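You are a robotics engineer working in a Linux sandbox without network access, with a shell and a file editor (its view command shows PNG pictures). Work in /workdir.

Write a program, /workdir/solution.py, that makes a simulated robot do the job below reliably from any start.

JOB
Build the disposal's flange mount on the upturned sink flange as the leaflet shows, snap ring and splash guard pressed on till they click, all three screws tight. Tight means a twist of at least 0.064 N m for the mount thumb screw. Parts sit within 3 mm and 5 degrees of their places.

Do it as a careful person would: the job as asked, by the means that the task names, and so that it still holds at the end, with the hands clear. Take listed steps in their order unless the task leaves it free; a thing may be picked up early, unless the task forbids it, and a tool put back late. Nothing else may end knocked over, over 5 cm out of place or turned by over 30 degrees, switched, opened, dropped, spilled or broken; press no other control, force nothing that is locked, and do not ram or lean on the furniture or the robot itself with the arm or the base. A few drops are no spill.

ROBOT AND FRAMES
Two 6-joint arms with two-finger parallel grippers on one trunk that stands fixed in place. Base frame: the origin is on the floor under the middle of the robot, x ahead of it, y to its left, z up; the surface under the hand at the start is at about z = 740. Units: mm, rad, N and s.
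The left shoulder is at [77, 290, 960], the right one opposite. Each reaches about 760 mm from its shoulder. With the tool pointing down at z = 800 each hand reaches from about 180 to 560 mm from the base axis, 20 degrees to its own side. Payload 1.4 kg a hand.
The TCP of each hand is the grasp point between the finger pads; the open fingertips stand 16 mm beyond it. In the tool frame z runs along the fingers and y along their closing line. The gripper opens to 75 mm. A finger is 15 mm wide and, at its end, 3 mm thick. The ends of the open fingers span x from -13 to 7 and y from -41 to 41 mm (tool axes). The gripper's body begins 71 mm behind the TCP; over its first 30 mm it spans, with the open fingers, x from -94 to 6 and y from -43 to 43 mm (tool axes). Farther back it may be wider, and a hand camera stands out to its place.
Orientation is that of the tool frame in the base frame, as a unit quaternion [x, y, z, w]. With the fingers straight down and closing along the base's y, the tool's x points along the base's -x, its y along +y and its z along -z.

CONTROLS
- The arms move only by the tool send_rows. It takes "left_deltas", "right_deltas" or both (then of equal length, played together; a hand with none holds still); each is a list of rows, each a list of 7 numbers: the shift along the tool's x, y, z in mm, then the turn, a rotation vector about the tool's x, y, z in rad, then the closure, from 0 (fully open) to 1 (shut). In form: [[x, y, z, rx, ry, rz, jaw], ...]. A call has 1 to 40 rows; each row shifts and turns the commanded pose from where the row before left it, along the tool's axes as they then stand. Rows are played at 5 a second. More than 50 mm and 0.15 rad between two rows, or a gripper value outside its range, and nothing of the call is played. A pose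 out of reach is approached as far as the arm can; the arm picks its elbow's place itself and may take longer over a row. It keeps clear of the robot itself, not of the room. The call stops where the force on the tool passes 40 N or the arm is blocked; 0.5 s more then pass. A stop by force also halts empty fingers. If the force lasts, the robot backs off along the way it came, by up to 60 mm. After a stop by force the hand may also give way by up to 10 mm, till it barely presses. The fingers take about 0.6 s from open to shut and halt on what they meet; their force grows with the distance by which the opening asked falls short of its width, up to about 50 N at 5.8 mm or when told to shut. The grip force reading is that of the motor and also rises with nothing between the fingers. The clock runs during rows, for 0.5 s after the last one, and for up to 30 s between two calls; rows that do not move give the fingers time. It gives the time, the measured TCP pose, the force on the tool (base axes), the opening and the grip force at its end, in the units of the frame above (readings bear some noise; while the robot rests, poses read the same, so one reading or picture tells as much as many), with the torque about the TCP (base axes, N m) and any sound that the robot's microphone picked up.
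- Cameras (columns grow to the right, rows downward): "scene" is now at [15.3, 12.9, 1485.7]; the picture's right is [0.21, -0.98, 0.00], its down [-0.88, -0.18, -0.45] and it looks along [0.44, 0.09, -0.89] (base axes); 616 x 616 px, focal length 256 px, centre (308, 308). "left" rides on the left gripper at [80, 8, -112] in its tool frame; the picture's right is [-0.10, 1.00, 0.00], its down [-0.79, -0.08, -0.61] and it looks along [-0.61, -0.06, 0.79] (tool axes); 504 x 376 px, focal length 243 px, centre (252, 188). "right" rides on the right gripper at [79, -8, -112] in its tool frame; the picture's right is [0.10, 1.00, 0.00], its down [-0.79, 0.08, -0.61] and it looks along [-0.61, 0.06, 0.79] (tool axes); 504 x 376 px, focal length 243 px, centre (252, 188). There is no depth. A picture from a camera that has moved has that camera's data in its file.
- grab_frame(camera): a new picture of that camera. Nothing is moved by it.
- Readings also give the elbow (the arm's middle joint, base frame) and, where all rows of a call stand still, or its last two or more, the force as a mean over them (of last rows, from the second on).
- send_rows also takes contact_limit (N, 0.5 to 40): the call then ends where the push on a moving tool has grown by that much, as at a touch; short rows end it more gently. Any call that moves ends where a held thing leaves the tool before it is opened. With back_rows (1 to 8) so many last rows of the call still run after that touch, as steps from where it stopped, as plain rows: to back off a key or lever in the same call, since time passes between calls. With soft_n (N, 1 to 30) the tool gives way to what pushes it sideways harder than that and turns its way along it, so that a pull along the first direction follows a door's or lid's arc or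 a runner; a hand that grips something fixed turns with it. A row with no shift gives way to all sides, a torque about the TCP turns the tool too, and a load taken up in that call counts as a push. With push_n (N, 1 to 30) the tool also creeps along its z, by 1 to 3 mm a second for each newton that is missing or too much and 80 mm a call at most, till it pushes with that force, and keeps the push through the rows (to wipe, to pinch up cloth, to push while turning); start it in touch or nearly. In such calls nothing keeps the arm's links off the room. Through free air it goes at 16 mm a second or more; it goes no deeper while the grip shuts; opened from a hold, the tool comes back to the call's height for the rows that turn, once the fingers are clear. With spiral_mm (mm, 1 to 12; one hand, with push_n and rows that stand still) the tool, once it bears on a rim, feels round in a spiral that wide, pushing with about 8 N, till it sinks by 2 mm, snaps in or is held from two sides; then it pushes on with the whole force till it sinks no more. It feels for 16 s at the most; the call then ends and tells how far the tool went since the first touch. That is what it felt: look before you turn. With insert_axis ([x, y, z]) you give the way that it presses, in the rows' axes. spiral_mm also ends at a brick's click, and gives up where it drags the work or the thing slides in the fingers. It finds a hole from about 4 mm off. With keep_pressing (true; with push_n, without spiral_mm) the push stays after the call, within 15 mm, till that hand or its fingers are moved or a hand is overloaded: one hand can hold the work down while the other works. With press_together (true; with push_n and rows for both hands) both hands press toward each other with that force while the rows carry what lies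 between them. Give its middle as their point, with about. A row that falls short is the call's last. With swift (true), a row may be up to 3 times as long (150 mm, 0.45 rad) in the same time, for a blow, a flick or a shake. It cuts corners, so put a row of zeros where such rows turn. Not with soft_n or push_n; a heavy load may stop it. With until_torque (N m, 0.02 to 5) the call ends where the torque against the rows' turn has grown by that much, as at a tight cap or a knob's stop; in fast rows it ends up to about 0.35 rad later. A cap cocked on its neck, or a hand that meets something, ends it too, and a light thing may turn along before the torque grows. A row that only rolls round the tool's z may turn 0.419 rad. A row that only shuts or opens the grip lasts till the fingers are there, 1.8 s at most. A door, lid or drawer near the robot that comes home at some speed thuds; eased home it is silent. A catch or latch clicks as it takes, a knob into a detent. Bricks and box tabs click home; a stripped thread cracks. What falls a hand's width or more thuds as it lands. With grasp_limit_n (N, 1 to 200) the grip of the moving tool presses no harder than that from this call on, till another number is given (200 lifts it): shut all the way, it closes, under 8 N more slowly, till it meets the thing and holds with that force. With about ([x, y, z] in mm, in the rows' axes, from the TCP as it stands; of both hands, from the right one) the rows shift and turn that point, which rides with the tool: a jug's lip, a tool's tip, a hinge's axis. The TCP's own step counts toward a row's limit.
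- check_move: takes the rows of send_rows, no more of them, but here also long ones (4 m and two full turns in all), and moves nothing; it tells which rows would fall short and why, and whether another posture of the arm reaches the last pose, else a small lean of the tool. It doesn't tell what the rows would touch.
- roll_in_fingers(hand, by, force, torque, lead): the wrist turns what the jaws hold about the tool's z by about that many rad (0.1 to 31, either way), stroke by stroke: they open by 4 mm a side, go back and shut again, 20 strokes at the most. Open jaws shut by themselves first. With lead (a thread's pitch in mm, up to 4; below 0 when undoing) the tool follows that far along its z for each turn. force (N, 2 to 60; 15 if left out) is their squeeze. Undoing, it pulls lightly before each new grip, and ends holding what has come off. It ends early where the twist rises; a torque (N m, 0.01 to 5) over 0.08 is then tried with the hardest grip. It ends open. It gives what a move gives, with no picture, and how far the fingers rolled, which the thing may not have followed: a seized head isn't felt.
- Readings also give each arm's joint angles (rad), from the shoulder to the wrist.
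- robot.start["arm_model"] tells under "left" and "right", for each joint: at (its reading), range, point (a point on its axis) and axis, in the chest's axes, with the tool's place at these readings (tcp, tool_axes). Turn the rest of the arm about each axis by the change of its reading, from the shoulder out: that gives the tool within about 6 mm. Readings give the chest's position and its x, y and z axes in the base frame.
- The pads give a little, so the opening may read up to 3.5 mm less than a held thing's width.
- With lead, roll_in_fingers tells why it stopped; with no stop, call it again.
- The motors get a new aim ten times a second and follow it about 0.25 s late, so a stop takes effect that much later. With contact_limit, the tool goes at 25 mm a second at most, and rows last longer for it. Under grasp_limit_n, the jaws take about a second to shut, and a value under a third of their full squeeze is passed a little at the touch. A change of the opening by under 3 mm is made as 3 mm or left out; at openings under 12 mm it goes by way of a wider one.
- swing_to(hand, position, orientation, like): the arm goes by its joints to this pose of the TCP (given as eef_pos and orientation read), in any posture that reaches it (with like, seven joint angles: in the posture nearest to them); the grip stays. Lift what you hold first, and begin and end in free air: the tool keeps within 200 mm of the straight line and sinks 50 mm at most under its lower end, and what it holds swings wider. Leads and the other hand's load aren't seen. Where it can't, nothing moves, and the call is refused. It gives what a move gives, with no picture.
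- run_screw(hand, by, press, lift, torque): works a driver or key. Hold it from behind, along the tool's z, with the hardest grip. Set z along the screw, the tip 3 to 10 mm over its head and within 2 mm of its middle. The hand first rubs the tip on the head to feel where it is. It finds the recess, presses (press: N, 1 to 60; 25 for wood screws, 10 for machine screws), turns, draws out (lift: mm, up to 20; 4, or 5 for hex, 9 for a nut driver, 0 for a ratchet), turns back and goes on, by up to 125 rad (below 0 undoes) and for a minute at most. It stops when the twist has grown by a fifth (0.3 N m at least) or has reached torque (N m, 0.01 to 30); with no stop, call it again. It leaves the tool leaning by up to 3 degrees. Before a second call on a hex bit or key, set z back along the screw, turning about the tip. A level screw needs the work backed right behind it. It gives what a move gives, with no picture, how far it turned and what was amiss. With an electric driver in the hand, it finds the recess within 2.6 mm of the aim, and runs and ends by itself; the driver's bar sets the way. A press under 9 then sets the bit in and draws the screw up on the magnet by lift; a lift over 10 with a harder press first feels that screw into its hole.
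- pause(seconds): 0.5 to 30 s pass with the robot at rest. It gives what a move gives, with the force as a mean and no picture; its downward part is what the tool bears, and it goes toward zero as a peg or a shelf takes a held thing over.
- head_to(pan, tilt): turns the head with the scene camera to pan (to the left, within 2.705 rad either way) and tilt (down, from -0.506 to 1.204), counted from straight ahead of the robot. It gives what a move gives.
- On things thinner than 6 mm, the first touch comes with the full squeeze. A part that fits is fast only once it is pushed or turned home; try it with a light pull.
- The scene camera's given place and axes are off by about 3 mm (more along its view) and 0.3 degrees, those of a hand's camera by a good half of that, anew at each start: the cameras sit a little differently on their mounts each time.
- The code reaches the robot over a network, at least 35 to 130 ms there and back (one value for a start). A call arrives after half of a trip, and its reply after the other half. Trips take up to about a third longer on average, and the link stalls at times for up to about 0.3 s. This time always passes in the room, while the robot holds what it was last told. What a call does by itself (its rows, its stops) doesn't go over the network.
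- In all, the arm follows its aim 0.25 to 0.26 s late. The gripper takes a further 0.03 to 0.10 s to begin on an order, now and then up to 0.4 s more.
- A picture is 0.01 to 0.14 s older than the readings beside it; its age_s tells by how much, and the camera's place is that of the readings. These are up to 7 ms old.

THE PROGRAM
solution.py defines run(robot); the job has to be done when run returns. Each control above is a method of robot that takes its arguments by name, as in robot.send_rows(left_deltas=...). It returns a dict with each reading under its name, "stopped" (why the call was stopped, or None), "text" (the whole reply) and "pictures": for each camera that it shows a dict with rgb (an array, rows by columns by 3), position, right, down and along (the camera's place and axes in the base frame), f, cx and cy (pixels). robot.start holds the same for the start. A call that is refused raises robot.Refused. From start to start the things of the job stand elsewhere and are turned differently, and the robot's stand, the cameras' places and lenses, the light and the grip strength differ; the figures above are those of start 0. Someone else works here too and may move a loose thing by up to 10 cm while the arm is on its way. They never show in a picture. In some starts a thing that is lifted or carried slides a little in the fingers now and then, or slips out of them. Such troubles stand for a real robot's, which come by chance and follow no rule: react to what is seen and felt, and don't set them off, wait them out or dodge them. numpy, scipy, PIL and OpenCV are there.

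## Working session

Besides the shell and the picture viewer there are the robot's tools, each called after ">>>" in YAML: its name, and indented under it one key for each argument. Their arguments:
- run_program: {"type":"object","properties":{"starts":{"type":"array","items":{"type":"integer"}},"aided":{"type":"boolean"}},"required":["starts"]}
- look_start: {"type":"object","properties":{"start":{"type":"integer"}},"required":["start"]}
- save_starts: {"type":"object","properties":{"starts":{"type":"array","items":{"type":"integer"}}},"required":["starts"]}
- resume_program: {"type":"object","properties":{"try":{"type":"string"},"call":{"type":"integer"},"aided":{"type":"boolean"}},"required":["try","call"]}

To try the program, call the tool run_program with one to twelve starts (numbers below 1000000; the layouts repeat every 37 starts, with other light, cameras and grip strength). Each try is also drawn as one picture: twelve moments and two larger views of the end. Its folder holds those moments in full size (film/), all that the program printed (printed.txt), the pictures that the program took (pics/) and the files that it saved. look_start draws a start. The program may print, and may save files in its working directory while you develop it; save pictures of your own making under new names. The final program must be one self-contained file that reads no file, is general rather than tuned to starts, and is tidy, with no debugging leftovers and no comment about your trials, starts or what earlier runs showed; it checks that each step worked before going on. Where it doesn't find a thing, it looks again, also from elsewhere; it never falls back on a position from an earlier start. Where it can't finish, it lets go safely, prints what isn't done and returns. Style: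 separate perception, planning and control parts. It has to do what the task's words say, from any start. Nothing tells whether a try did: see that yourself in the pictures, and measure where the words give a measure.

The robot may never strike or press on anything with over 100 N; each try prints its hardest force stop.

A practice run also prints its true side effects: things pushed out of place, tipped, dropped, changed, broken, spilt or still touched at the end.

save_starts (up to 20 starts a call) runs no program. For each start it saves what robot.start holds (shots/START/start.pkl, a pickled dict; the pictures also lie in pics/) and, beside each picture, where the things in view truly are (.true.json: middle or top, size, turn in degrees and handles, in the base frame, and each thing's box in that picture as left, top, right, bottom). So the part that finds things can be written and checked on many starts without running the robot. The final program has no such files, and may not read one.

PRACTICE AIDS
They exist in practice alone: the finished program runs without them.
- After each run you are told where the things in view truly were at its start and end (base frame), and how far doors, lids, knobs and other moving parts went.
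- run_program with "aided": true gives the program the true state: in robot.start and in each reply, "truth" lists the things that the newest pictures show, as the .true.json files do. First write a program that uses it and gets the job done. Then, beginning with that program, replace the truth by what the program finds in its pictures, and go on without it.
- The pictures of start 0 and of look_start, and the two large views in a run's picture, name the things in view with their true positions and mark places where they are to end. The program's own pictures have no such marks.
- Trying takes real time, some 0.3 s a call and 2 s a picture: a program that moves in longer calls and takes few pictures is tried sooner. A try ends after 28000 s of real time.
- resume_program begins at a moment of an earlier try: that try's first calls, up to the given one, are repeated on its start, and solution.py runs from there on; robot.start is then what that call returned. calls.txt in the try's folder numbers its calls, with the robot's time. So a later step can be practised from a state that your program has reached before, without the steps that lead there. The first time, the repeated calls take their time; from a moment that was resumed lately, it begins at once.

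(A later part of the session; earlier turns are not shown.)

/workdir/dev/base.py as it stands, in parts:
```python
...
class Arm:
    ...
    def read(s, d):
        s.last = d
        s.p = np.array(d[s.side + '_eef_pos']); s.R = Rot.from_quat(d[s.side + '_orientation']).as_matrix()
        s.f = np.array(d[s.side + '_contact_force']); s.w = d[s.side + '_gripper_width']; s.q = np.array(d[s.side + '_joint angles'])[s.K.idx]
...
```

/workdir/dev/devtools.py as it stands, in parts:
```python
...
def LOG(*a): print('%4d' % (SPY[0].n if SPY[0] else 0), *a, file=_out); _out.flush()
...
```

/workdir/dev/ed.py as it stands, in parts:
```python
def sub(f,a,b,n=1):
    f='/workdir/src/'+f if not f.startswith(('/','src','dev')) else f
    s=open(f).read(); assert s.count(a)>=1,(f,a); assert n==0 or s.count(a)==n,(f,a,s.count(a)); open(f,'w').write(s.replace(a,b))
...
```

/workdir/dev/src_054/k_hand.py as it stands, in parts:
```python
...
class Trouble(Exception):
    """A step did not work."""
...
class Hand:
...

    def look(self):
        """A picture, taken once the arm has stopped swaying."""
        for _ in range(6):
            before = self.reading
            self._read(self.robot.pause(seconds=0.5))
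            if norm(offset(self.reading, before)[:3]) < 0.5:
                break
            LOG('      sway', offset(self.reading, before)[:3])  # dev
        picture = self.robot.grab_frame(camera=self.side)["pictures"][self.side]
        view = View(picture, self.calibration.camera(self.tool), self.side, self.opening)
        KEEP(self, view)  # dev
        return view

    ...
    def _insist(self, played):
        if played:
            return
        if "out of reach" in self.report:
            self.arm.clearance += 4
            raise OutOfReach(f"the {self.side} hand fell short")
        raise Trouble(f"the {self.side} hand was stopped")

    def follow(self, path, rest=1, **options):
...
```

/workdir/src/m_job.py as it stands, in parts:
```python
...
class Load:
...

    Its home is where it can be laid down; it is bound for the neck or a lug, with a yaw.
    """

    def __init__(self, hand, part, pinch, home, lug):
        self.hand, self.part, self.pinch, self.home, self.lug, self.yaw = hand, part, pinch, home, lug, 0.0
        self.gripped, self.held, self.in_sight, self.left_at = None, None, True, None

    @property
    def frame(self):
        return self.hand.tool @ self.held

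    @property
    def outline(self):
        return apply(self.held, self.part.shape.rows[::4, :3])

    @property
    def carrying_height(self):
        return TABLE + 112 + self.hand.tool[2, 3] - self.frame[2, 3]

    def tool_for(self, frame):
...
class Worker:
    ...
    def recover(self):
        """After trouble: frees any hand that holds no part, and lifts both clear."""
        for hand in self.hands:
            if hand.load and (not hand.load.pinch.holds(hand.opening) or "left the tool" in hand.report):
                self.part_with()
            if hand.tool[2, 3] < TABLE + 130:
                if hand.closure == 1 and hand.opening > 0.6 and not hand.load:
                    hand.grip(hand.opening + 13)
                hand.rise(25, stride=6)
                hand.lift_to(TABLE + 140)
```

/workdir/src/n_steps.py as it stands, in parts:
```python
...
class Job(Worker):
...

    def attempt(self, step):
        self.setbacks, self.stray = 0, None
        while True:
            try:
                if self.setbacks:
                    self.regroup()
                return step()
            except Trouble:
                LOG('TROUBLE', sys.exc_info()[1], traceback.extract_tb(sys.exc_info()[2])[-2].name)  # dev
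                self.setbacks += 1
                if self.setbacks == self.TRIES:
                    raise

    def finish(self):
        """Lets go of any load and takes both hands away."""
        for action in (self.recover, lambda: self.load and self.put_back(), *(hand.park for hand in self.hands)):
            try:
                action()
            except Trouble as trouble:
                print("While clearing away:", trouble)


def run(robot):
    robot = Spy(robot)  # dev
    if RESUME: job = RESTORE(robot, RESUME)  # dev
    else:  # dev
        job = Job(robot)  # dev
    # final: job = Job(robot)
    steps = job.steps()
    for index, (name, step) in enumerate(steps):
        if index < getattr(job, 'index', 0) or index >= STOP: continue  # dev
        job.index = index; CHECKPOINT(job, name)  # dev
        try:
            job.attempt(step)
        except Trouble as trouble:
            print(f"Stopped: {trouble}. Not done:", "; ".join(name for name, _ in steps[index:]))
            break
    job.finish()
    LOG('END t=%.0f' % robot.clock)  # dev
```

View /workdir/runs/057_start210/film.png

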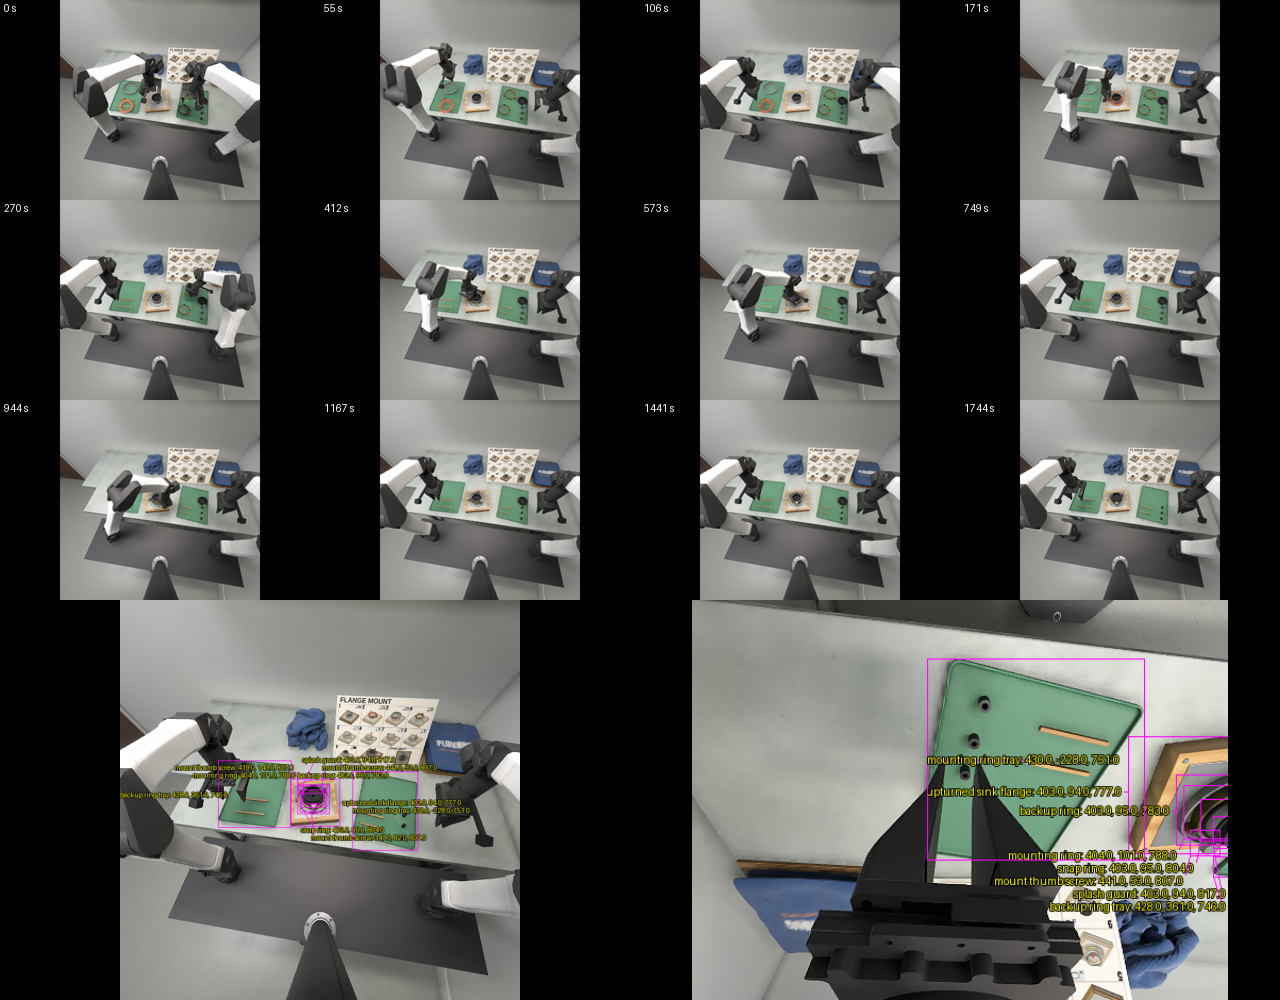

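```bash
cd /workdir && ls runs | sed 's/_start.*//' | uniq -c | tail -22 | tr '\n' ' '; echo; grep -h TROUBLE runs/04[4-9]_*/out.txt runs/05*/out.txt | sed 's/^ *[0-9]* *//' | sed 's/\[.*\]//' | sort | uniq -c | sort -rn; grep -l -E "slipped|left the tool" runs/0[45]*/out.txt | tr '\n' ' '; cat runs/057_start200/pics/$(ls runs/057_start200/pics | grep json | sed -n 20p)
```

```text
      8 036       6 037       4 038       2 039       8 040       1 041       1 042       1 043      10 044       1 045      12 046      12 047      12 048       4 049       8 050      12 051      12 052      12 053      12 054       3 055      12 056      12 057 
     60 TROUBLE dropped for a test put_on
     15 TROUBLE the backup ring was not found fetch
     15 TROUBLE the backup ring is no longer where it was pick
     12 TROUBLE the thumb screw is no longer where it was pick
     11 TROUBLE the right hand was stopped move
      7 TROUBLE the splash guard was not found fetch
      6 TROUBLE the right hand cannot reach  swing
      5 TROUBLE the sink flange is no longer where it was bring_board
      4 TROUBLE the snap ring is no longer where it was pick
      4 TROUBLE the sink flange is no longer where it was put_on
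      4 TROUBLE the right hand was stopped swing
      4 TROUBLE the right hand fell short swing
      4 TROUBLE the left hand was stopped move
      4 TROUBLE a thumb screw's head is not between the fingers tighten
      3 TROUBLE the snap ring did not click attempt
      3 TROUBLE the sink flange is no longer where it was see_load_over
      2 TROUBLE the thumb screw would not go on put_on
      2 TROUBLE the thumb screw does not sit in its place mount_screw
      2 TROUBLE the splash guard is no longer where it was pick
      2 TROUBLE the sink flange did not keep still learn_arm
      2 TROUBLE the right hand cannot reach  settle
      2 TROUBLE the left hand was stopped settle
      1 TROUBLE the splash guard did not click attempt
      1 TROUBLE the snap ring did not click <lambda>
      1 TROUBLE the right hand was stopped settle
      1 TROUBLE the right hand fell short move
      1 TROUBLE the mounting ring was not found fetch
      1 TROUBLE the mounting ring does not sit in its place <lambda>
      1 TROUBLE the fiber gasket would not go on put_on
      1 TROUBLE the fiber gasket cannot be put on as it is held carry
      1 TROUBLE a thumb screw is stuck before its seat <lambda>
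runs/044_start31/out.txt runs/046_start31/out.txt runs/047_start17/out.txt runs/047_start22/out.txt runs/047_start25/out.txt runs/047_start28/out.txt runs/048_start22/out.txt runs/048_start28/out.txt runs/048_start30/out.txt runs/048_start33/out.txt runs/049_start7/out.txt runs/050_start16/out.txt runs/050_start33/out.txt runs/050_start7/out.txt runs/051_start106/out.txt runs/051_start110/out.txt runs/053_start127/out.txt {"position": [448.5, -76.5, 1035.2], "right": [-0.8827, -0.4699, -0.0037], "down": [-0.3441, 0.6411, 0.6859], "along": [-0.32, 0.6067, -0.7276], "f": 243.1, "cx": 252.0, "cy": 188.0, "age_s": 0.03}
```

```bash
cd /workdir && cat dev/devtools.py; cat dev/vp.py
```

```text
import pickle, sys, os, io, time, traceback
np.set_printoptions(precision=2, suppress=True, linewidth=250)
_out = open('out.txt', 'w')
SPY = [None]
def LOG(*a): print('%4d' % (SPY[0].n if SPY[0] else 0), *a, file=_out); _out.flush()
ORIGIN = {'upturned sink flange': (0, 0, -37), 'mounting ring': (0, -6.5, -8), 'backup ring': (0, 0, -6),
          'fiber gasket': (-8, 0, -8), 'snap ring': (-1, 0, -7.5), 'splash guard': (0, 0, -10.5), 'mount thumb screw': (0, 0, -25.5)}
def true_frame(t): return level(*t['centre'], t['yaw'] * DEG) @ shift(*ORIGIN[t['name']])
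def fmt(T): return '[%.1f %.1f %.1f | yaw %.1f tilt %.1f,%.1f]' % (*T[:3, 3], yaw_of(T if T[2, 2] > 0 else T @ DOWN) / DEG, *(T[:2, 2] * np.sign(T[2, 2]) / DEG))
def TRUE(name, rel=False):
    ts = SPY[0].truth or []; b = [t for t in ts if t['name'] == 'upturned sink flange']; o = []
    for t in ts:
        if t['name'].endswith(name):
            T = true_frame(t)
            if rel and b:
                T = inverse(true_frame(b[0])) @ T
                if norm(T[:2, 3]) > 120: continue
            o.append('(%.0f %.0f %.0f y%.0f t%d)' % (*T[:3, 3], yaw_of(T) / DEG, t['tilt']))
    return 'TRUE ' + ' '.join(o) if o else ''
class Spy:
    def __init__(s, robot): s.r = robot; s.start = robot.start; s.Refused = robot.Refused; s.n = 0; s.truth = None; s.clock = 0; SPY[0] = s
    def __getattr__(s, k):
        if k.startswith('__'): raise AttributeError(k)
        def call(**kw):
            s.n += 1
            try: d = getattr(s.r, k)(**kw)
            except s.Refused as e: LOG('   REFUSED', k, e); raise
            if k == 'grab_frame': s.truth = d.get('truth'); s.pic = list(d['pictures'].values())[0]
            else:
                s.clock = d.get('clock', s.clock); s.last = d
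                extra = [l for l in d['text'].split('\n') if not l.startswith(('clock', 'left_', 'right_', 'chest', 'head pan', 'left joints allow', 'right joints allow', 'stops so far', 'hardest press of base'))]
                if extra: LOG('   [t=%.0f %s %s]' % (s.clock, k, {a: b for a, b in kw.items() if a in ('until_torque', 'push_n', 'contact_limit')}), extra)
            return d
        return call
def KEEP(hand, view):
    s = SPY[0]; view.n = s.n
    pickle.dump(dict(png=cv2.imencode('.png', s.pic['rgb'])[1], pic={k: v for k, v in s.pic.items() if k != 'rgb'}, camera=view.camera, side=hand.side, opening=hand.opening, tool=hand.tool, joints=hand.joints, way=hand.way, truth=s.truth), open('p%04d.pkl' % s.n, 'wb'))
def SHOW(view, tag, items):
    names = {id(v): k for k, v in globals().items() if isinstance(v, Shape)}
    with open('shown.pkl', 'ab') as f: pickle.dump((view.n, tag, [(names[id(s)], T) for s, T in items]), f)
def _named(): return {k: v for k, v in globals().items() if isinstance(v, (Shape, Part))} | {k + str(i): p for k, v in globals().items() if isinstance(v, Part) for i, p in enumerate([*v.pinches, v.spare]) if p}
def CHECKPOINT(job, name):
    ids = {id(v): k for k, v in _named().items()}; ids[id(SPY[0])] = 'robot'
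    class P(pickle.Pickler):
        def persistent_id(self, o):
            if id(o) in ids: return ids[id(o)]
            if isinstance(o, type) and o.__name__ in globals() and globals()[o.__name__] is o and o.__module__ == __name__: return 'class ' + o.__name__
    with open('ck%04d.pkl' % SPY[0].n, 'wb') as f: P(f).dump((SPY[0].n, job))
    LOG('CHECKPOINT', name, 't=%.0f' % SPY[0].clock)
def RESTORE(robot, path):
    class U(pickle.Unpickler):
        def persistent_load(self, k): return robot if k == 'robot' else (_named() | globals())[k.split()[-1]]
    robot.n, job = U(open(path, 'rb')).load(); return job
"""vp.py RUN COLS first last [scale]: sheet of raw pictures"""
import glob,cv2,numpy as np,sys
run,cols,a,b=sys.argv[1],*map(int,sys.argv[2:5]); sc=float(sys.argv[5]) if len(sys.argv)>5 else .6; step=int(sys.argv[6]) if len(sys.argv)>6 else 1
num=lambda f:int(f.split('/')[-1].split('_')[0])
fs=[f for f in sorted(glob.glob('runs/%s/pics/*.png'%run),key=num) if 'scene' not in f and a<=num(f)<=b][::step]
ims=[]
for f in fs:
    m=np.ascontiguousarray(cv2.resize(cv2.imread(f),None,fx=sc,fy=sc,interpolation=cv2.INTER_AREA)[::-1,::-1]); cv2.putText(m,f.split('/')[-1][:-4],(3,14),0,.5,(0,255,255),1,cv2.LINE_AA); ims.append(m)
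while len(ims)%cols: ims.append(ims[0]*0)
cv2.imwrite('m.png',np.vstack([np.hstack(ims[i:i+cols]) for i in range(0,len(ims),cols)]))
```

```bash
cd /workdir && for f in runs/04[0-9]_*/out.txt runs/05*/out.txt; do awk -v f=$f '/CHECKPOINT/{c=$0} /left the tool|slipped out/{print f, c, "::", substr($0,1,170)}' $f; done | cut -c1-260; echo; ls -d runs/0{46,47,48,51,52,53}_* | wc -l
```

```text
runs/044_start31/out.txt  151 CHECKPOINT put on the mounting ring t=213 ::  171    [t=240 send_rows {}] ['stopped in row 6 (right hand): the held thing left the tool; the commanded pose is now the measured one']
runs/046_start31/out.txt  171 CHECKPOINT put on the mounting ring t=235 ::  197    [t=267 send_rows {}] ['stopped in row 3 (right hand): the held thing left the tool; the commanded pose is now the measured one']
runs/047_start17/out.txt  218 CHECKPOINT put on the mounting ring t=284 ::  244    [t=314 send_rows {}] ['stopped in row 3 (right hand): the held thing left the tool; the commanded pose is now the measured one']
runs/047_start22/out.txt  145 CHECKPOINT put on the backup ring t=195 ::  178    [t=236 send_rows {}] ['stopped in row 6 (left hand): the held thing left the tool; the commanded pose is now the measured one']
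runs/047_start25/out.txt  238 CHECKPOINT put on the snap ring t=318 ::  259    [t=343 send_rows {}] ['stopped in row 2 (right hand): the held thing left the tool; the commanded pose is now the measured one']
runs/047_start28/out.txt  218 CHECKPOINT put on the mounting ring t=288 ::  249    [t=330 send_rows {}] ['stopped in row 2 (right hand): the held thing left the tool; the commanded pose is now the measured one']
runs/048_start22/out.txt   67 CHECKPOINT put on the fiber gasket t=108 ::  118    [t=171 send_rows {}] ['stopped in row 6 (left hand): the held thing left the tool; the commanded pose is now the measured one']
runs/048_start22/out.txt  225 CHECKPOINT put on the mounting ring t=309 ::  258    [t=352 send_rows {}] ['stopped in row 2 (right hand): the held thing left the tool; the commanded pose is now the measured one']
runs/048_start28/out.txt  139 CHECKPOINT put on the backup ring t=197 ::  170    [t=240 send_rows {}] ['stopped in row 4 (left hand): the held thing left the tool; the commanded pose is now the measured one']
runs/048_start30/out.txt  164 CHECKPOINT put on the mounting ring t=228 ::  184    [t=253 send_rows {}] ['stopped in row 6 (right hand): the held thing left the tool; the commanded pose is now the measured one']
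runs/048_start33/out.txt  116 CHECKPOINT put on the backup ring t=178 ::  201    [t=296 send_rows {}] ['stopped in row 5 (left hand): the held thing left the tool; the commanded pose is now the measured one']
runs/049_start7/out.txt  247 CHECKPOINT put on the mounting ring t=366 ::  277    [t=404 send_rows {}] ['stopped in row 6 (right hand): the held thing left the tool; the commanded pose is now the measured one']
runs/050_start16/out.txt  163 CHECKPOINT put on the backup ring t=284 ::  234    [t=419 send_rows {}] ['stopped in row 7 (right hand): the held thing left the tool; the commanded pose is now the measured one']
runs/050_start16/out.txt  163 CHECKPOINT put on the backup ring t=284 ::  297    [t=551 send_rows {}] ['stopped in row 3 (right hand): the held thing left the tool; the commanded pose is now the measured one']
runs/050_start16/out.txt  311 CHECKPOINT put on the mounting ring t=580 ::  336    [t=612 send_rows {}] ['stopped in row 13 (right hand): the held thing left the tool; the commanded pose is now the measured one']
runs/050_start33/out.txt  163 CHECKPOINT put on the backup ring t=278 ::  192    [t=314 send_rows {}] ['stopped in row 4 (left hand): the held thing left the tool; the commanded pose is now the measured one']
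runs/050_start7/out.txt  945 CHECKPOINT press on the splash guard t=1664 ::  970    [t=1698 send_rows {}] ['stopped in row 6 (right hand): the held thing left the tool; the commanded pose is now the measured one']
runs/051_start106/out.txt   65 CHECKPOINT put on the fiber gasket t=115 ::  127    [t=196 send_rows {}] ['stopped in row 4 (left hand): the held thing left the tool; the commanded pose is now the measured one']
runs/051_start110/out.txt  190 CHECKPOINT put on the mounting ring t=264 ::  219    [t=297 send_rows {}] ['stopped in row 4 (right hand): the held thing left the tool; the commanded pose is now the measured one']
runs/053_start127/out.txt  759 CHECKPOINT press on the splash guard t=1311 ::  780    [t=1340 send_rows {}] ['stopped in row 6 (right hand): the held thing left the tool; the commanded pose is now the measured one']

72
```

```bash
cd /workdir && cp -r src dev/src_057 && cat > /tmp/fix.py <<'EOF'
exec(open('dev/ed.py').read())
sub('src/k_hand.py','''        raise Trouble(f"the {self.side} hand was stopped")
''','''        raise Trouble(f"the {self.side} hand " + ("lost its load" if self.has_lost_load else "was stopped"))
''')
sub('src/k_hand.py','''    def look(self):''','''    @property
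    def has_lost_load(self):
        return "left the tool" in self.report

    def look(self):''')
sub('src/m_job.py','or "left the tool" in hand.report):','or hand.has_lost_load):')
sub('src/n_steps.py','def attempt(self, step):','def attempt(self, name, step):')
sub('src/n_steps.py','''            except Trouble:
                LOG''','''            except Trouble as trouble:
                LOG''')
sub('src/n_steps.py','''                    raise

''','''                    raise
                print(f"Trying again to {name}: {trouble}.")

''')
sub('src/n_steps.py','job.attempt(step)','job.attempt(name, step)')
EOF
python3 /tmp/fix.py && diff -r dev/src_057 src; ./mk.sh
```

```text
diff -r dev/src_057/k_hand.py src/k_hand.py
45a46,49
>     @property
>     def has_lost_load(self):
>         return "left the tool" in self.report
> 
114c118
<         raise Trouble(f"the {self.side} hand was stopped")
---
>         raise Trouble(f"the {self.side} hand " + ("lost its load" if self.has_lost_load else "was stopped"))
diff -r dev/src_057/m_job.py src/m_job.py
328c328
<             if hand.load and (not hand.load.pinch.holds(hand.opening) or "left the tool" in hand.report):
---
>             if hand.load and (not hand.load.pinch.holds(hand.opening) or hand.has_lost_load):
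diff -r dev/src_057/n_steps.py src/n_steps.py
345c345
<     def attempt(self, step):
---
>     def attempt(self, name, step):
352c352
<             except Trouble:
---
>             except Trouble as trouble:
356a357
>                 print(f"Trying again to {name}: {trouble}.")
378c379
<             job.attempt(step)
---
>             job.attempt(name, step)
built
```

>>> run_program:
  starts: [222,223,224,225,226,227,228,229,230,231,232,233]
  aided: true

```text
start 222: the program ran to its end; ended at 3138 s after 1265 calls; force stops 0; side effects: none; picture: runs/058_start222/film.png
truly, at the start (base frame, mm): upturned sink flange middle [357.0, 88.0, 777.0], turned 88.0 degrees; fiber gasket middle [331.0, 406.0, 760.0], turned -179.0 degrees; backup ring middle [518.0, 377.0, 750.0], turned 134.0 degrees; mounting ring middle [458.0, -165.0, 752.0], turned -93.0 degrees; snap ring middle [252.0, -92.0, 759.0], turned -2.0 degrees; mount thumb screw middle [240.0, -270.0, 773.0], turned -93.0 degrees; mount thumb screw middle [290.0, -272.0, 773.0], turned -93.0 degrees; mount thumb screw middle [340.0, -275.0, 773.0], turned -93.0 degrees; splash guard middle [405.0, -276.0, 754.0], turned -93.0 degrees; mounting ring tray middle [368.0, -201.0, 751.0], turned -93.0 degrees; backup ring tray middle [420.0, 359.0, 746.0], turned -99.0 degrees; flange mount leaflet middle [691.0, -158.0, 873.0], turned -94.0 degrees
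truly, at the end (base frame, mm): upturned sink flange middle [357.0, 88.0, 777.0], turned 88.0 degrees; fiber gasket middle [357.0, 95.0, 782.0], turned 87.0 degrees; backup ring middle [357.0, 88.0, 783.0], turned 27.0 degrees; mounting ring middle [408.0, -31.0, 771.0], turned -118.0 degrees; snap ring middle [252.0, -92.0, 759.0], turned -2.0 degrees; mount thumb screw middle [240.0, -270.0, 773.0], turned -93.0 degrees; mount thumb screw middle [290.0, -272.0, 773.0], turned -93.0 degrees; mount thumb screw middle [340.0, -275.0, 773.0], turned -93.0 degrees; splash guard middle [405.0, -276.0, 754.0], turned -93.0 degrees; backup ring tray middle [421.0, 359.0, 746.0], turned -99.0 degrees; mounting ring tray middle [368.0, -201.0, 751.0], turned -93.0 degrees
Trying again to put on the mounting ring: the right hand lost its load.
Trying again to put on the mounting ring: the mounting ring was not found.
Trying again to put on the mounting ring: the mounting ring was not found.
Trying again to put on the mounting ring: the mounting ring was not found.
Trying again to put on the mounting ring: the mounting ring was not found.
Trying again to put on the mounting ring: the mounting ring was not found.
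Trying again to put on the mounting ring: the mounting ring was not found.
Trying again to put on the mounting ring: the mounting ring was not found.
Trying again to put on the mounting ring: the mounting ring was not found.
Trying again to put on the mounting ring: the mounting ring was not found.
Trying again to put on the mounting ring: the mounting ring was not found.
Stopped: the mounting ring was not found. Not done: put on the mounting ring; press on the snap ring; put in screw 1; tighten screw 1; put in screw 2; tighten screw 2; put in screw 3; tighten screw 3; set the mounting ring straight; press on the splash guard

start 223: the program ran to its end; ended at 1941 s after 1121 calls; force stops 0; side effects: none; picture: runs/058_start223/film.png
truly, at the start (base frame, mm): upturned sink flange middle [487.0, 88.0, 777.0], turned -18.0 degrees; fiber gasket middle [428.0, 448.0, 760.0], turned 65.0 degrees; backup ring middle [593.0, 361.0, 750.0], turned -93.0 degrees; mounting ring middle [619.0, -180.0, 752.0], turned -85.0 degrees; snap ring middle [381.0, -192.0, 759.0], turned 139.0 degrees; mount thumb screw middle [415.0, -312.0, 773.0], turned -85.0 degrees; mount thumb screw middle [465.0, -308.0, 773.0], turned -85.0 degrees; splash guard middle [579.0, -296.0, 754.0], turned -85.0 degrees; mounting ring tray middle [534.0, -227.0, 751.0], turned -85.0 degrees; backup ring tray middle [518.0, 365.0, 746.0], turned -93.0 degrees
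truly, at the end (base frame, mm): upturned sink flange middle [467.0, 96.0, 777.0], turned -17.0 degrees; fiber gasket middle [475.0, 93.0, 782.0], turned -18.0 degrees; backup ring middle [467.0, 96.0, 783.0], turned -144.0 degrees; mounting ring middle [460.0, 95.0, 788.0], turned 103.0 degrees; snap ring middle [467.0, 96.0, 804.0], turned -17.0 degrees; mount thumb screw middle [505.0, 55.0, 807.0], turned 139.0 degrees; mount thumb screw middle [483.0, 151.0, 807.0], turned -143.0 degrees; mount thumb screw middle [411.0, 84.0, 807.0], turned -36.0 degrees; splash guard middle [467.0, 96.0, 817.0], turned 28.0 degrees; backup ring tray middle [518.0, 365.0, 746.0], turned -93.0 degrees; mounting ring tray middle [534.0, -227.0, 751.0], turned -85.0 degrees
Trying again to put on the fiber gasket: the left hand lost its load.
Trying again to put on the mounting ring: the right hand lost its load.
Trying again to press on the snap ring: the right hand lost its load.

start 224: the program ran to its end; ended at 1725 s after 1024 calls; force stops 0; side effects: none; picture: runs/058_start224/film.png
truly, at the start (base frame, mm): upturned sink flange middle [443.0, 87.0, 777.0], turned -94.0 degrees; fiber gasket middle [330.0, 392.0, 759.0], turned -82.0 degrees; backup ring middle [548.0, 295.0, 750.0], turned 178.0 degrees; mounting ring middle [491.0, -196.0, 752.0], turned -159.0 degrees; snap ring middle [282.0, -196.0, 759.0], turned 107.0 degrees; mount thumb screw middle [295.0, -300.0, 773.0], turned -99.0 degrees; mount thumb screw middle [344.0, -308.0, 773.0], turned -99.0 degrees; mount thumb screw middle [394.0, -316.0, 773.0], turned -99.0 degrees; splash guard middle [458.0, -324.0, 754.0], turned -99.0 degrees; mounting ring tray middle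 [430.0, -246.0, 751.0], turned -99.0 degrees; backup ring tray middle [476.0, 349.0, 746.0], turned -91.0 degrees
truly, at the end (base frame, mm): upturned sink flange middle [405.0, 60.0, 777.0], turned -94.0 degrees; fiber gasket middle [405.0, 52.0, 782.0], turned -93.0 degrees; backup ring middle [405.0, 60.0, 783.0], turned -178.0 degrees; mounting ring middle [403.0, 66.0, 788.0], turned 26.0 degrees; snap ring middle [404.0, 59.0, 804.0], turned -94.0 degrees; mount thumb screw middle [462.0, 56.0, 807.0], turned -101.0 degrees; mount thumb screw middle [373.0, 12.0, 807.0], turned 139.0 degrees; mount thumb screw middle [380.0, 111.0, 807.0], turned 47.0 degrees; splash guard middle [405.0, 60.0, 817.0], turned 87.0 degrees; mounting ring tray middle [430.0, -246.0, 751.0], turned -99.0 degrees; backup ring tray middle [476.0, 345.0, 746.0], turned -92.0 degrees

start 225: the program ran to its end; ended at 1648 s after 997 calls; force stops 0; side effects: none; picture: runs/058_start225/film.png
truly, at the start (base frame, mm): upturned sink flange middle [359.0, 30.0, 777.0], turned -161.0 degrees; fiber gasket middle [305.0, 401.0, 760.0], turned 63.0 degrees; backup ring middle [491.0, 358.0, 750.0], turned 175.0 degrees; mounting ring middle [459.0, -203.0, 752.0], turned -87.0 degrees; snap ring middle [285.0, -197.0, 759.0], turned -87.0 degrees; mount thumb screw middle [251.0, -328.0, 773.0], turned -87.0 degrees; mount thumb screw middle [301.0, -326.0, 773.0], turned -87.0 degrees; mount thumb screw middle [351.0, -323.0, 773.0], turned -87.0 degrees; splash guard middle [416.0, -318.0, 754.0], turned -87.0 degrees; mounting ring tray middle [372.0, -247.0, 751.0], turned -87.0 degrees; backup ring tray middle [420.0, 316.0, 746.0], turned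 -96.0 degrees; flange mount leaflet middle [715.0, -200.0, 873.0], turned -92.0 degrees
truly, at the end (base frame, mm): upturned sink flange middle [359.0, 30.0, 777.0], turned -161.0 degrees; fiber gasket middle [352.0, 28.0, 782.0], turned -161.0 degrees; backup ring middle [360.0, 30.0, 783.0], turned 118.0 degrees; mounting ring middle [361.0, 23.0, 788.0], turned -163.0 degrees; snap ring middle [358.0, 30.0, 804.0], turned -162.0 degrees; mount thumb screw middle [398.0, 71.0, 807.0], turned 7.0 degrees; mount thumb screw middle [304.0, 42.0, 807.0], turned -160.0 degrees; mount thumb screw middle [376.0, -25.0, 807.0], turned 130.0 degrees; splash guard middle [359.0, 30.0, 817.0], turned 109.0 degrees; mounting ring tray middle [372.0, -247.0, 751.0], turned -87.0 degrees; backup ring tray middle [420.0, 316.0, 746.0], turned -96.0 degrees

start 226: the program ran to its end; ended at 1465 s after 870 calls; force stops 0; side effects: none; picture: runs/058_start226/film.png
truly, at the start (base frame, mm): upturned sink flange middle [331.0, 98.0, 777.0], turned 88.0 degrees; fiber gasket middle [276.0, 384.0, 759.0], turned 102.0 degrees; backup ring middle [506.0, 404.0, 750.0], turned -171.0 degrees; mounting ring middle [466.0, -202.0, 752.0], turned -93.0 degrees; snap ring middle [325.0, -150.0, 759.0], turned 74.0 degrees; mount thumb screw middle [247.0, -307.0, 773.0], turned -93.0 degrees; mount thumb screw middle [297.0, -310.0, 773.0], turned -93.0 degrees; mount thumb screw middle [347.0, -312.0, 773.0], turned -93.0 degrees; splash guard middle [412.0, -313.0, 754.0], turned -93.0 degrees; mounting ring tray middle [375.0, -238.0, 751.0], turned -93.0 degrees; backup ring tray middle [419.0, 370.0, 746.0], turned -86.0 degrees
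truly, at the end (base frame, mm): upturned sink flange middle [331.0, 98.0, 777.0], turned 88.0 degrees; fiber gasket middle [331.0, 106.0, 782.0], turned 88.0 degrees; backup ring middle [331.0, 99.0, 783.0], turned 79.0 degrees; mounting ring middle [334.0, 92.0, 788.0], turned -152.0 degrees; snap ring middle [331.0, 99.0, 804.0], turned 87.0 degrees; mount thumb screw middle [361.0, 146.0, 807.0], turned -33.0 degrees; mount thumb screw middle [274.0, 100.0, 807.0], turned -80.0 degrees; mount thumb screw middle [357.0, 47.0, 807.0], turned 42.0 degrees; splash guard middle [331.0, 98.0, 817.0], turned 178.0 degrees; mounting ring tray middle [375.0, -238.0, 751.0], turned -93.0 degrees; backup ring tray middle [420.0, 370.0, 746.0], turned -86.0 degrees

start 227: the program ran to its end; ended at 1821 s after 1133 calls; force stops 0; side effects: none; picture: runs/058_start227/film.png
truly, at the start (base frame, mm): upturned sink flange middle [489.0, -24.0, 777.0], turned -83.0 degrees; fiber gasket middle [387.0, 193.0, 759.0], turned -73.0 degrees; backup ring middle [585.0, 311.0, 750.0], turned 108.0 degrees; mounting ring middle [578.0, -277.0, 752.0], turned -95.0 degrees; snap ring middle [332.0, -276.0, 759.0], turned 143.0 degrees; mount thumb screw middle [356.0, -373.0, 773.0], turned -95.0 degrees; mount thumb screw middle [405.0, -377.0, 773.0], turned -95.0 degrees; mount thumb screw middle [455.0, -381.0, 773.0], turned -95.0 degrees; splash guard middle [520.0, -385.0, 754.0], turned -95.0 degrees; mounting ring tray middle [487.0, -309.0, 751.0], turned -95.0 degrees; backup ring tray middle [528.0, 267.0, 746.0], turned -85.0 degrees
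truly, at the end (base frame, mm): upturned sink flange middle [413.0, -53.0, 777.0], turned -83.0 degrees; fiber gasket middle [413.0, -60.0, 782.0], turned -84.0 degrees; backup ring middle [413.0, -52.0, 783.0], turned 52.0 degrees; mounting ring middle [411.0, -59.0, 788.0], turned 156.0 degrees; snap ring middle [413.0, -53.0, 804.0], turned -84.0 degrees; mount thumb screw middle [380.0, -7.0, 807.0], turned 166.0 degrees; mount thumb screw middle [470.0, -47.0, 807.0], turned 19.0 degrees; mount thumb screw middle [391.0, -105.0, 807.0], turned -120.0 degrees; splash guard middle [413.0, -53.0, 817.0], turned -38.0 degrees; mounting ring tray middle [487.0, -309.0, 751.0], turned -95.0 degrees; backup ring tray middle [528.0, 267.0, 746.0], turned -85.0 degrees
Trying again to put on the fiber gasket: the sink flange is no longer where it was.
Trying again to put on the fiber gasket: the sink flange is no longer where it was.
Trying again to put on the fiber gasket: the sink flange is no longer where it was.
Trying again to put on the fiber gasket: the sink flange is no longer where it was.
Trying again to put on the backup ring: the backup ring is no longer where it was.

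start 228: the program ran to its end; ended at 6765 s after 3766 calls; force stops 1, the hardest at 40 N; side effects: none; picture: runs/058_start228/film.png
truly, at the start (base frame, mm): upturned sink flange middle [460.0, 88.0, 777.0], turned -92.0 degrees; fiber gasket middle [373.0, 348.0, 760.0], turned 4.0 degrees; backup ring middle [546.0, 396.0, 750.0], turned -100.0 degrees; mounting ring middle [510.0, -177.0, 752.0], turned -91.0 degrees; snap ring middle [277.0, -112.0, 757.0], turned -77.0 degrees; mount thumb screw middle [294.0, -287.0, 773.0], turned -91.0 degrees; mount thumb screw middle [344.0, -288.0, 773.0], turned -91.0 degrees; mount thumb screw middle [394.0, -289.0, 773.0], turned -91.0 degrees; splash guard middle [459.0, -289.0, 754.0], turned -91.0 degrees; mounting ring tray middle [420.0, -215.0, 751.0], turned -91.0 degrees; backup ring tray middle [459.0, 359.0, 746.0], turned -93.0 degrees
truly, at the end (base frame, mm): upturned sink flange middle [430.0, 75.0, 777.0], turned -96.0 degrees; fiber gasket middle [429.0, 67.0, 782.0], turned -94.0 degrees; backup ring middle [430.0, 76.0, 783.0], turned -70.0 degrees; mounting ring middle [436.0, 76.0, 788.0], turned -80.0 degrees; snap ring middle [429.0, 75.0, 804.0], turned -97.0 degrees; mount thumb screw middle [409.0, 21.0, 807.0], turned 11.0 degrees; mount thumb screw middle [334.0, -304.0, 769.0], turned 48.0 degrees; mount thumb screw middle [373.0, -289.0, 769.0], turned -64.0 degrees; splash guard middle [459.0, -289.0, 754.0], turned -91.0 degrees; mounting ring tray middle [421.0, -215.0, 751.0], turned -91.0 degrees; backup ring tray middle [459.0, 359.0, 746.0], turned -93.0 degrees
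Trying again to put on the backup ring: the backup ring is no longer where it was.
Trying again to put in screw 2: the thumb screw would not go on.
Trying again to put in screw 2: the right hand was stopped.
Trying again to put in screw 2: the thumb screw would not go on.
Trying again to put in screw 2: the thumb screw would not go on.
Trying again to put in screw 2: the thumb screw would not go on.
Trying again to put in screw 2: the thumb screw would not go on.
Trying again to put in screw 2: the thumb screw is no longer where it was.
Trying again to put in screw 2: the thumb screw is no longer where it was.
Trying again to put in screw 2: the thumb screw is no longer where it was.
Trying again to put in screw 2: the thumb screw is no longer where it was.
Trying again to put in screw 2: the right hand fell short.
Stopped: the thumb screw is no longer where it was. Not done: put in screw 2; tighten screw 2; put in screw 3; tighten screw 3; set the mounting ring straight; press on the splash guard

start 229: the program ran to its end; ended at 1602 s after 915 calls; force stops 0; side effects: none; picture: runs/058_start229/film.png
truly, at the start (base frame, mm): upturned sink flange middle [368.0, 28.0, 777.0], turned -78.0 degrees; fiber gasket middle [228.0, 335.0, 760.0], turned 81.0 degrees; backup ring middle [439.0, 296.0, 750.0], turned -92.0 degrees; mounting ring middle [462.0, -207.0, 752.0], turned -89.0 degrees; snap ring middle [329.0, -179.0, 756.0], turned 177.0 degrees; mount thumb screw middle [301.0, -326.0, 773.0], turned -89.0 degrees; mount thumb screw middle [351.0, -324.0, 773.0], turned -89.0 degrees; splash guard middle [416.0, -321.0, 754.0], turned -89.0 degrees; mounting ring tray middle [375.0, -249.0, 751.0], turned -89.0 degrees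; backup ring tray middle [364.0, 298.0, 746.0], turned -92.0 degrees; flange mount leaflet middle [753.0, -207.0, 873.0], turned -101.0 degrees
truly, at the end (base frame, mm): upturned sink flange middle [368.0, 28.0, 777.0], turned -78.0 degrees; fiber gasket middle [370.0, 22.0, 782.0], turned -78.0 degrees; backup ring middle [368.0, 29.0, 783.0], turned -50.0 degrees; mounting ring middle [367.0, 23.0, 788.0], turned 163.0 degrees; snap ring middle [368.0, 28.0, 804.0], turned -78.0 degrees; mount thumb screw middle [330.0, 71.0, 807.0], turned -166.0 degrees; mount thumb screw middle [424.0, 41.0, 807.0], turned 1.0 degrees; mount thumb screw middle [352.0, -25.0, 807.0], turned -91.0 degrees; splash guard middle [368.0, 28.0, 817.0], turned 103.0 degrees; backup ring tray middle [364.0, 298.0, 746.0], turned -92.0 degrees; mounting ring tray middle [375.0, -249.0, 751.0], turned -89.0 degrees

start 230: the program ran to its end; ended at 1739 s after 1042 calls; force stops 0; side effects: none; picture: runs/058_start230/film.png
truly, at the start (base frame, mm): upturned sink flange middle [497.0, 111.0, 777.0], turned 0.0 degrees; fiber gasket middle [358.0, 436.0, 759.0], turned 175.0 degrees; backup ring middle [575.0, 332.0, 750.0], turned 78.0 degrees; mounting ring middle [558.0, -139.0, 752.0], turned 5.0 degrees; snap ring middle [335.0, -128.0, 759.0], turned -69.0 degrees; mount thumb screw middle [339.0, -253.0, 773.0], turned -97.0 degrees; mount thumb screw middle [389.0, -260.0, 773.0], turned -97.0 degrees; mount thumb screw middle [439.0, -266.0, 773.0], turned -97.0 degrees; splash guard middle [503.0, -272.0, 754.0], turned -97.0 degrees; mounting ring tray middle [473.0, -194.0, 751.0], turned -97.0 degrees; backup ring tray middle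 [484.0, 368.0, 746.0], turned -94.0 degrees
truly, at the end (base frame, mm): upturned sink flange middle [434.0, 66.0, 777.0], turned -3.0 degrees; fiber gasket middle [442.0, 65.0, 782.0], turned -4.0 degrees; backup ring middle [435.0, 66.0, 783.0], turned 31.0 degrees; mounting ring middle [429.0, 63.0, 788.0], turned 116.0 degrees; snap ring middle [435.0, 66.0, 804.0], turned -2.0 degrees; mount thumb screw middle [482.0, 33.0, 807.0], turned -27.0 degrees; mount thumb screw middle [439.0, 123.0, 807.0], turned -104.0 degrees; mount thumb screw middle [384.0, 41.0, 807.0], turned 6.0 degrees; splash guard middle [434.0, 66.0, 817.0], turned 43.0 degrees; backup ring tray middle [485.0, 368.0, 746.0], turned -94.0 degrees; mounting ring tray middle [473.0, -194.0, 751.0], turned -97.0 degrees
Trying again to put on the backup ring: the left hand lost its load.
Trying again to put on the backup ring: the backup ring is no longer where it was.

start 231: the program ran to its end; ended at 7078 s after 2769 calls; force stops 0; side effects: none; picture: runs/058_start231/film.png
truly, at the start (base frame, mm): upturned sink flange middle [421.0, 85.0, 777.0], turned -65.0 degrees; fiber gasket middle [375.0, 335.0, 758.0], turned 162.0 degrees; backup ring middle [576.0, 401.0, 750.0], turned -73.0 degrees; mounting ring middle [550.0, -164.0, 752.0], turned -87.0 degrees; snap ring middle [367.0, -138.0, 759.0], turned 86.0 degrees; mount thumb screw middle [344.0, -292.0, 773.0], turned -87.0 degrees; mount thumb screw middle [394.0, -289.0, 773.0], turned -87.0 degrees; mount thumb screw middle [443.0, -286.0, 773.0], turned -87.0 degrees; splash guard middle [508.0, -280.0, 754.0], turned -87.0 degrees; mounting ring tray middle [464.0, -210.0, 751.0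], turned -87.0 degrees; backup ring tray middle [495.0, 369.0, 746.0], turned -89.0 degrees
truly, at the end (base frame, mm): upturned sink flange middle [421.0, 85.0, 777.0], turned -65.0 degrees; fiber gasket middle [424.0, 77.0, 782.0], turned -65.0 degrees; backup ring middle [421.0, 84.0, 783.0], turned 71.0 degrees; mounting ring middle [427.0, 88.0, 788.0], turned -65.0 degrees; snap ring middle [395.0, -147.0, 751.0], turned -77.0 degrees; mount thumb screw middle [344.0, -292.0, 773.0], turned -87.0 degrees; mount thumb screw middle [394.0, -289.0, 773.0], turned -87.0 degrees; mount thumb screw middle [443.0, -286.0, 773.0], turned -87.0 degrees; splash guard middle [508.0, -280.0, 754.0], turned -87.0 degrees; backup ring tray middle [495.0, 369.0, 746.0], turned -89.0 degrees; mounting ring tray middle [464.0, -210.0, 751.0], turned -87.0 degrees
Trying again to put on the backup ring: the backup ring is no longer where it was.
Trying again to press on the snap ring: the right hand lost its load.
Trying again to press on the snap ring: the snap ring was not found.
Trying again to press on the snap ring: the snap ring was not found.
Trying again to press on the snap ring: the snap ring was not found.
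Trying again to press on the snap ring: the snap ring was not found.
Trying again to press on the snap ring: the snap ring was not found.
Trying again to press on the snap ring: the snap ring was not found.
Trying again to press on the snap ring: the snap ring was not found.
Trying again to press on the snap ring: the snap ring was not found.
Trying again to press on the snap ring: the snap ring was not found.
Trying again to press on the snap ring: the snap ring was not found.
Stopped: the snap ring was not found. Not done: press on the snap ring; put in screw 1; tighten screw 1; put in screw 2; tighten screw 2; put in screw 3; tighten screw 3; set the mounting ring straight; press on the splash guard

start 232: the program ran to its end; ended at 1871 s after 1163 calls; force stops 0; side effects: none; picture: runs/058_start232/film.png
truly, at the start (base frame, mm): upturned sink flange middle [543.0, 88.0, 777.0], turned -104.0 degrees; fiber gasket middle [451.0, 363.0, 760.0], turned -31.0 degrees; backup ring middle [647.0, 368.0, 750.0], turned 152.0 degrees; mounting ring middle [612.0, -190.0, 752.0], turned -93.0 degrees; snap ring middle [367.0, -123.0, 756.0], turned -175.0 degrees; mount thumb screw middle [392.0, -293.0, 773.0], turned -93.0 degrees; mount thumb screw middle [442.0, -296.0, 773.0], turned -93.0 degrees; mount thumb screw middle [492.0, -299.0, 773.0], turned -93.0 degrees; splash guard middle [557.0, -301.0, 754.0], turned -93.0 degrees; mounting ring tray middle [521.0, -225.0, 751.0], turned -93.0 degrees; backup ring tray middle [557.0, 353.0, 746.0], turned -89.0 degrees
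truly, at the end (base frame, mm): upturned sink flange middle [464.0, 86.0, 777.0], turned -107.0 degrees; fiber gasket middle [463.0, 78.0, 782.0], turned -106.0 degrees; backup ring middle [464.0, 87.0, 783.0], turned 145.0 degrees; mounting ring middle [462.0, 93.0, 788.0], turned 13.0 degrees; snap ring middle [464.0, 86.0, 804.0], turned -105.0 degrees; mount thumb screw middle [518.0, 70.0, 807.0], turned 130.0 degrees; mount thumb screw middle [451.0, 142.0, 807.0], turned -106.0 degrees; mount thumb screw middle [422.0, 47.0, 807.0], turned 1.0 degrees; splash guard middle [464.0, 86.0, 817.0], turned 27.0 degrees; mounting ring tray middle [521.0, -225.0, 751.0], turned -93.0 degrees; backup ring tray middle [557.0, 353.0, 746.0], turned -89.0 degrees

start 233: the program ran to its end; ended at 1710 s after 1066 calls; force stops 0; side effects: none; picture: runs/058_start233/film.png
truly, at the start (base frame, mm): upturned sink flange middle [419.0, 36.0, 777.0], turned 177.0 degrees; fiber gasket middle [366.0, 274.0, 760.0], turned -134.0 degrees; backup ring middle [578.0, 341.0, 750.0], turned -179.0 degrees; mounting ring middle [576.0, -241.0, 752.0], turned -92.0 degrees; snap ring middle [416.0, -177.0, 759.0], turned -113.0 degrees; mount thumb screw middle [359.0, -350.0, 773.0], turned -92.0 degrees; mount thumb screw middle [409.0, -352.0, 773.0], turned -92.0 degrees; mount thumb screw middle [459.0, -353.0, 773.0], turned -92.0 degrees; splash guard middle [524.0, -353.0, 754.0], turned -92.0 degrees; mounting ring tray middle [486.0, -279.0, 751.0], turned -92.0 degrees; backup ring tray middle [485.0, 308.0, 746.0], turned -97.0 degrees
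truly, at the end (base frame, mm): upturned sink flange middle [420.0, 36.0, 777.0], turned 177.0 degrees; fiber gasket middle [412.0, 35.0, 782.0], turned 178.0 degrees; backup ring middle [420.0, 36.0, 783.0], turned -169.0 degrees; mounting ring middle [415.0, 40.0, 788.0], turned 57.0 degrees; snap ring middle [419.0, 36.0, 804.0], turned 177.0 degrees; mount thumb screw middle [471.0, 62.0, 807.0], turned 147.0 degrees; mount thumb screw middle [417.0, -21.0, 807.0], turned 57.0 degrees; mount thumb screw middle [373.0, 68.0, 807.0], turned -17.0 degrees; splash guard middle [420.0, 36.0, 817.0], turned -1.0 degrees; backup ring tray middle [485.0, 308.0, 746.0], turned -97.0 degrees; mounting ring tray middle [486.0, -279.0, 751.0], turned -92.0 degrees
Trying again to put on the backup ring: the left hand lost its load.
Trying again to put on the backup ring: the backup ring is no longer where it was.
Trying again to press on the splash guard: the right hand lost its load.
```

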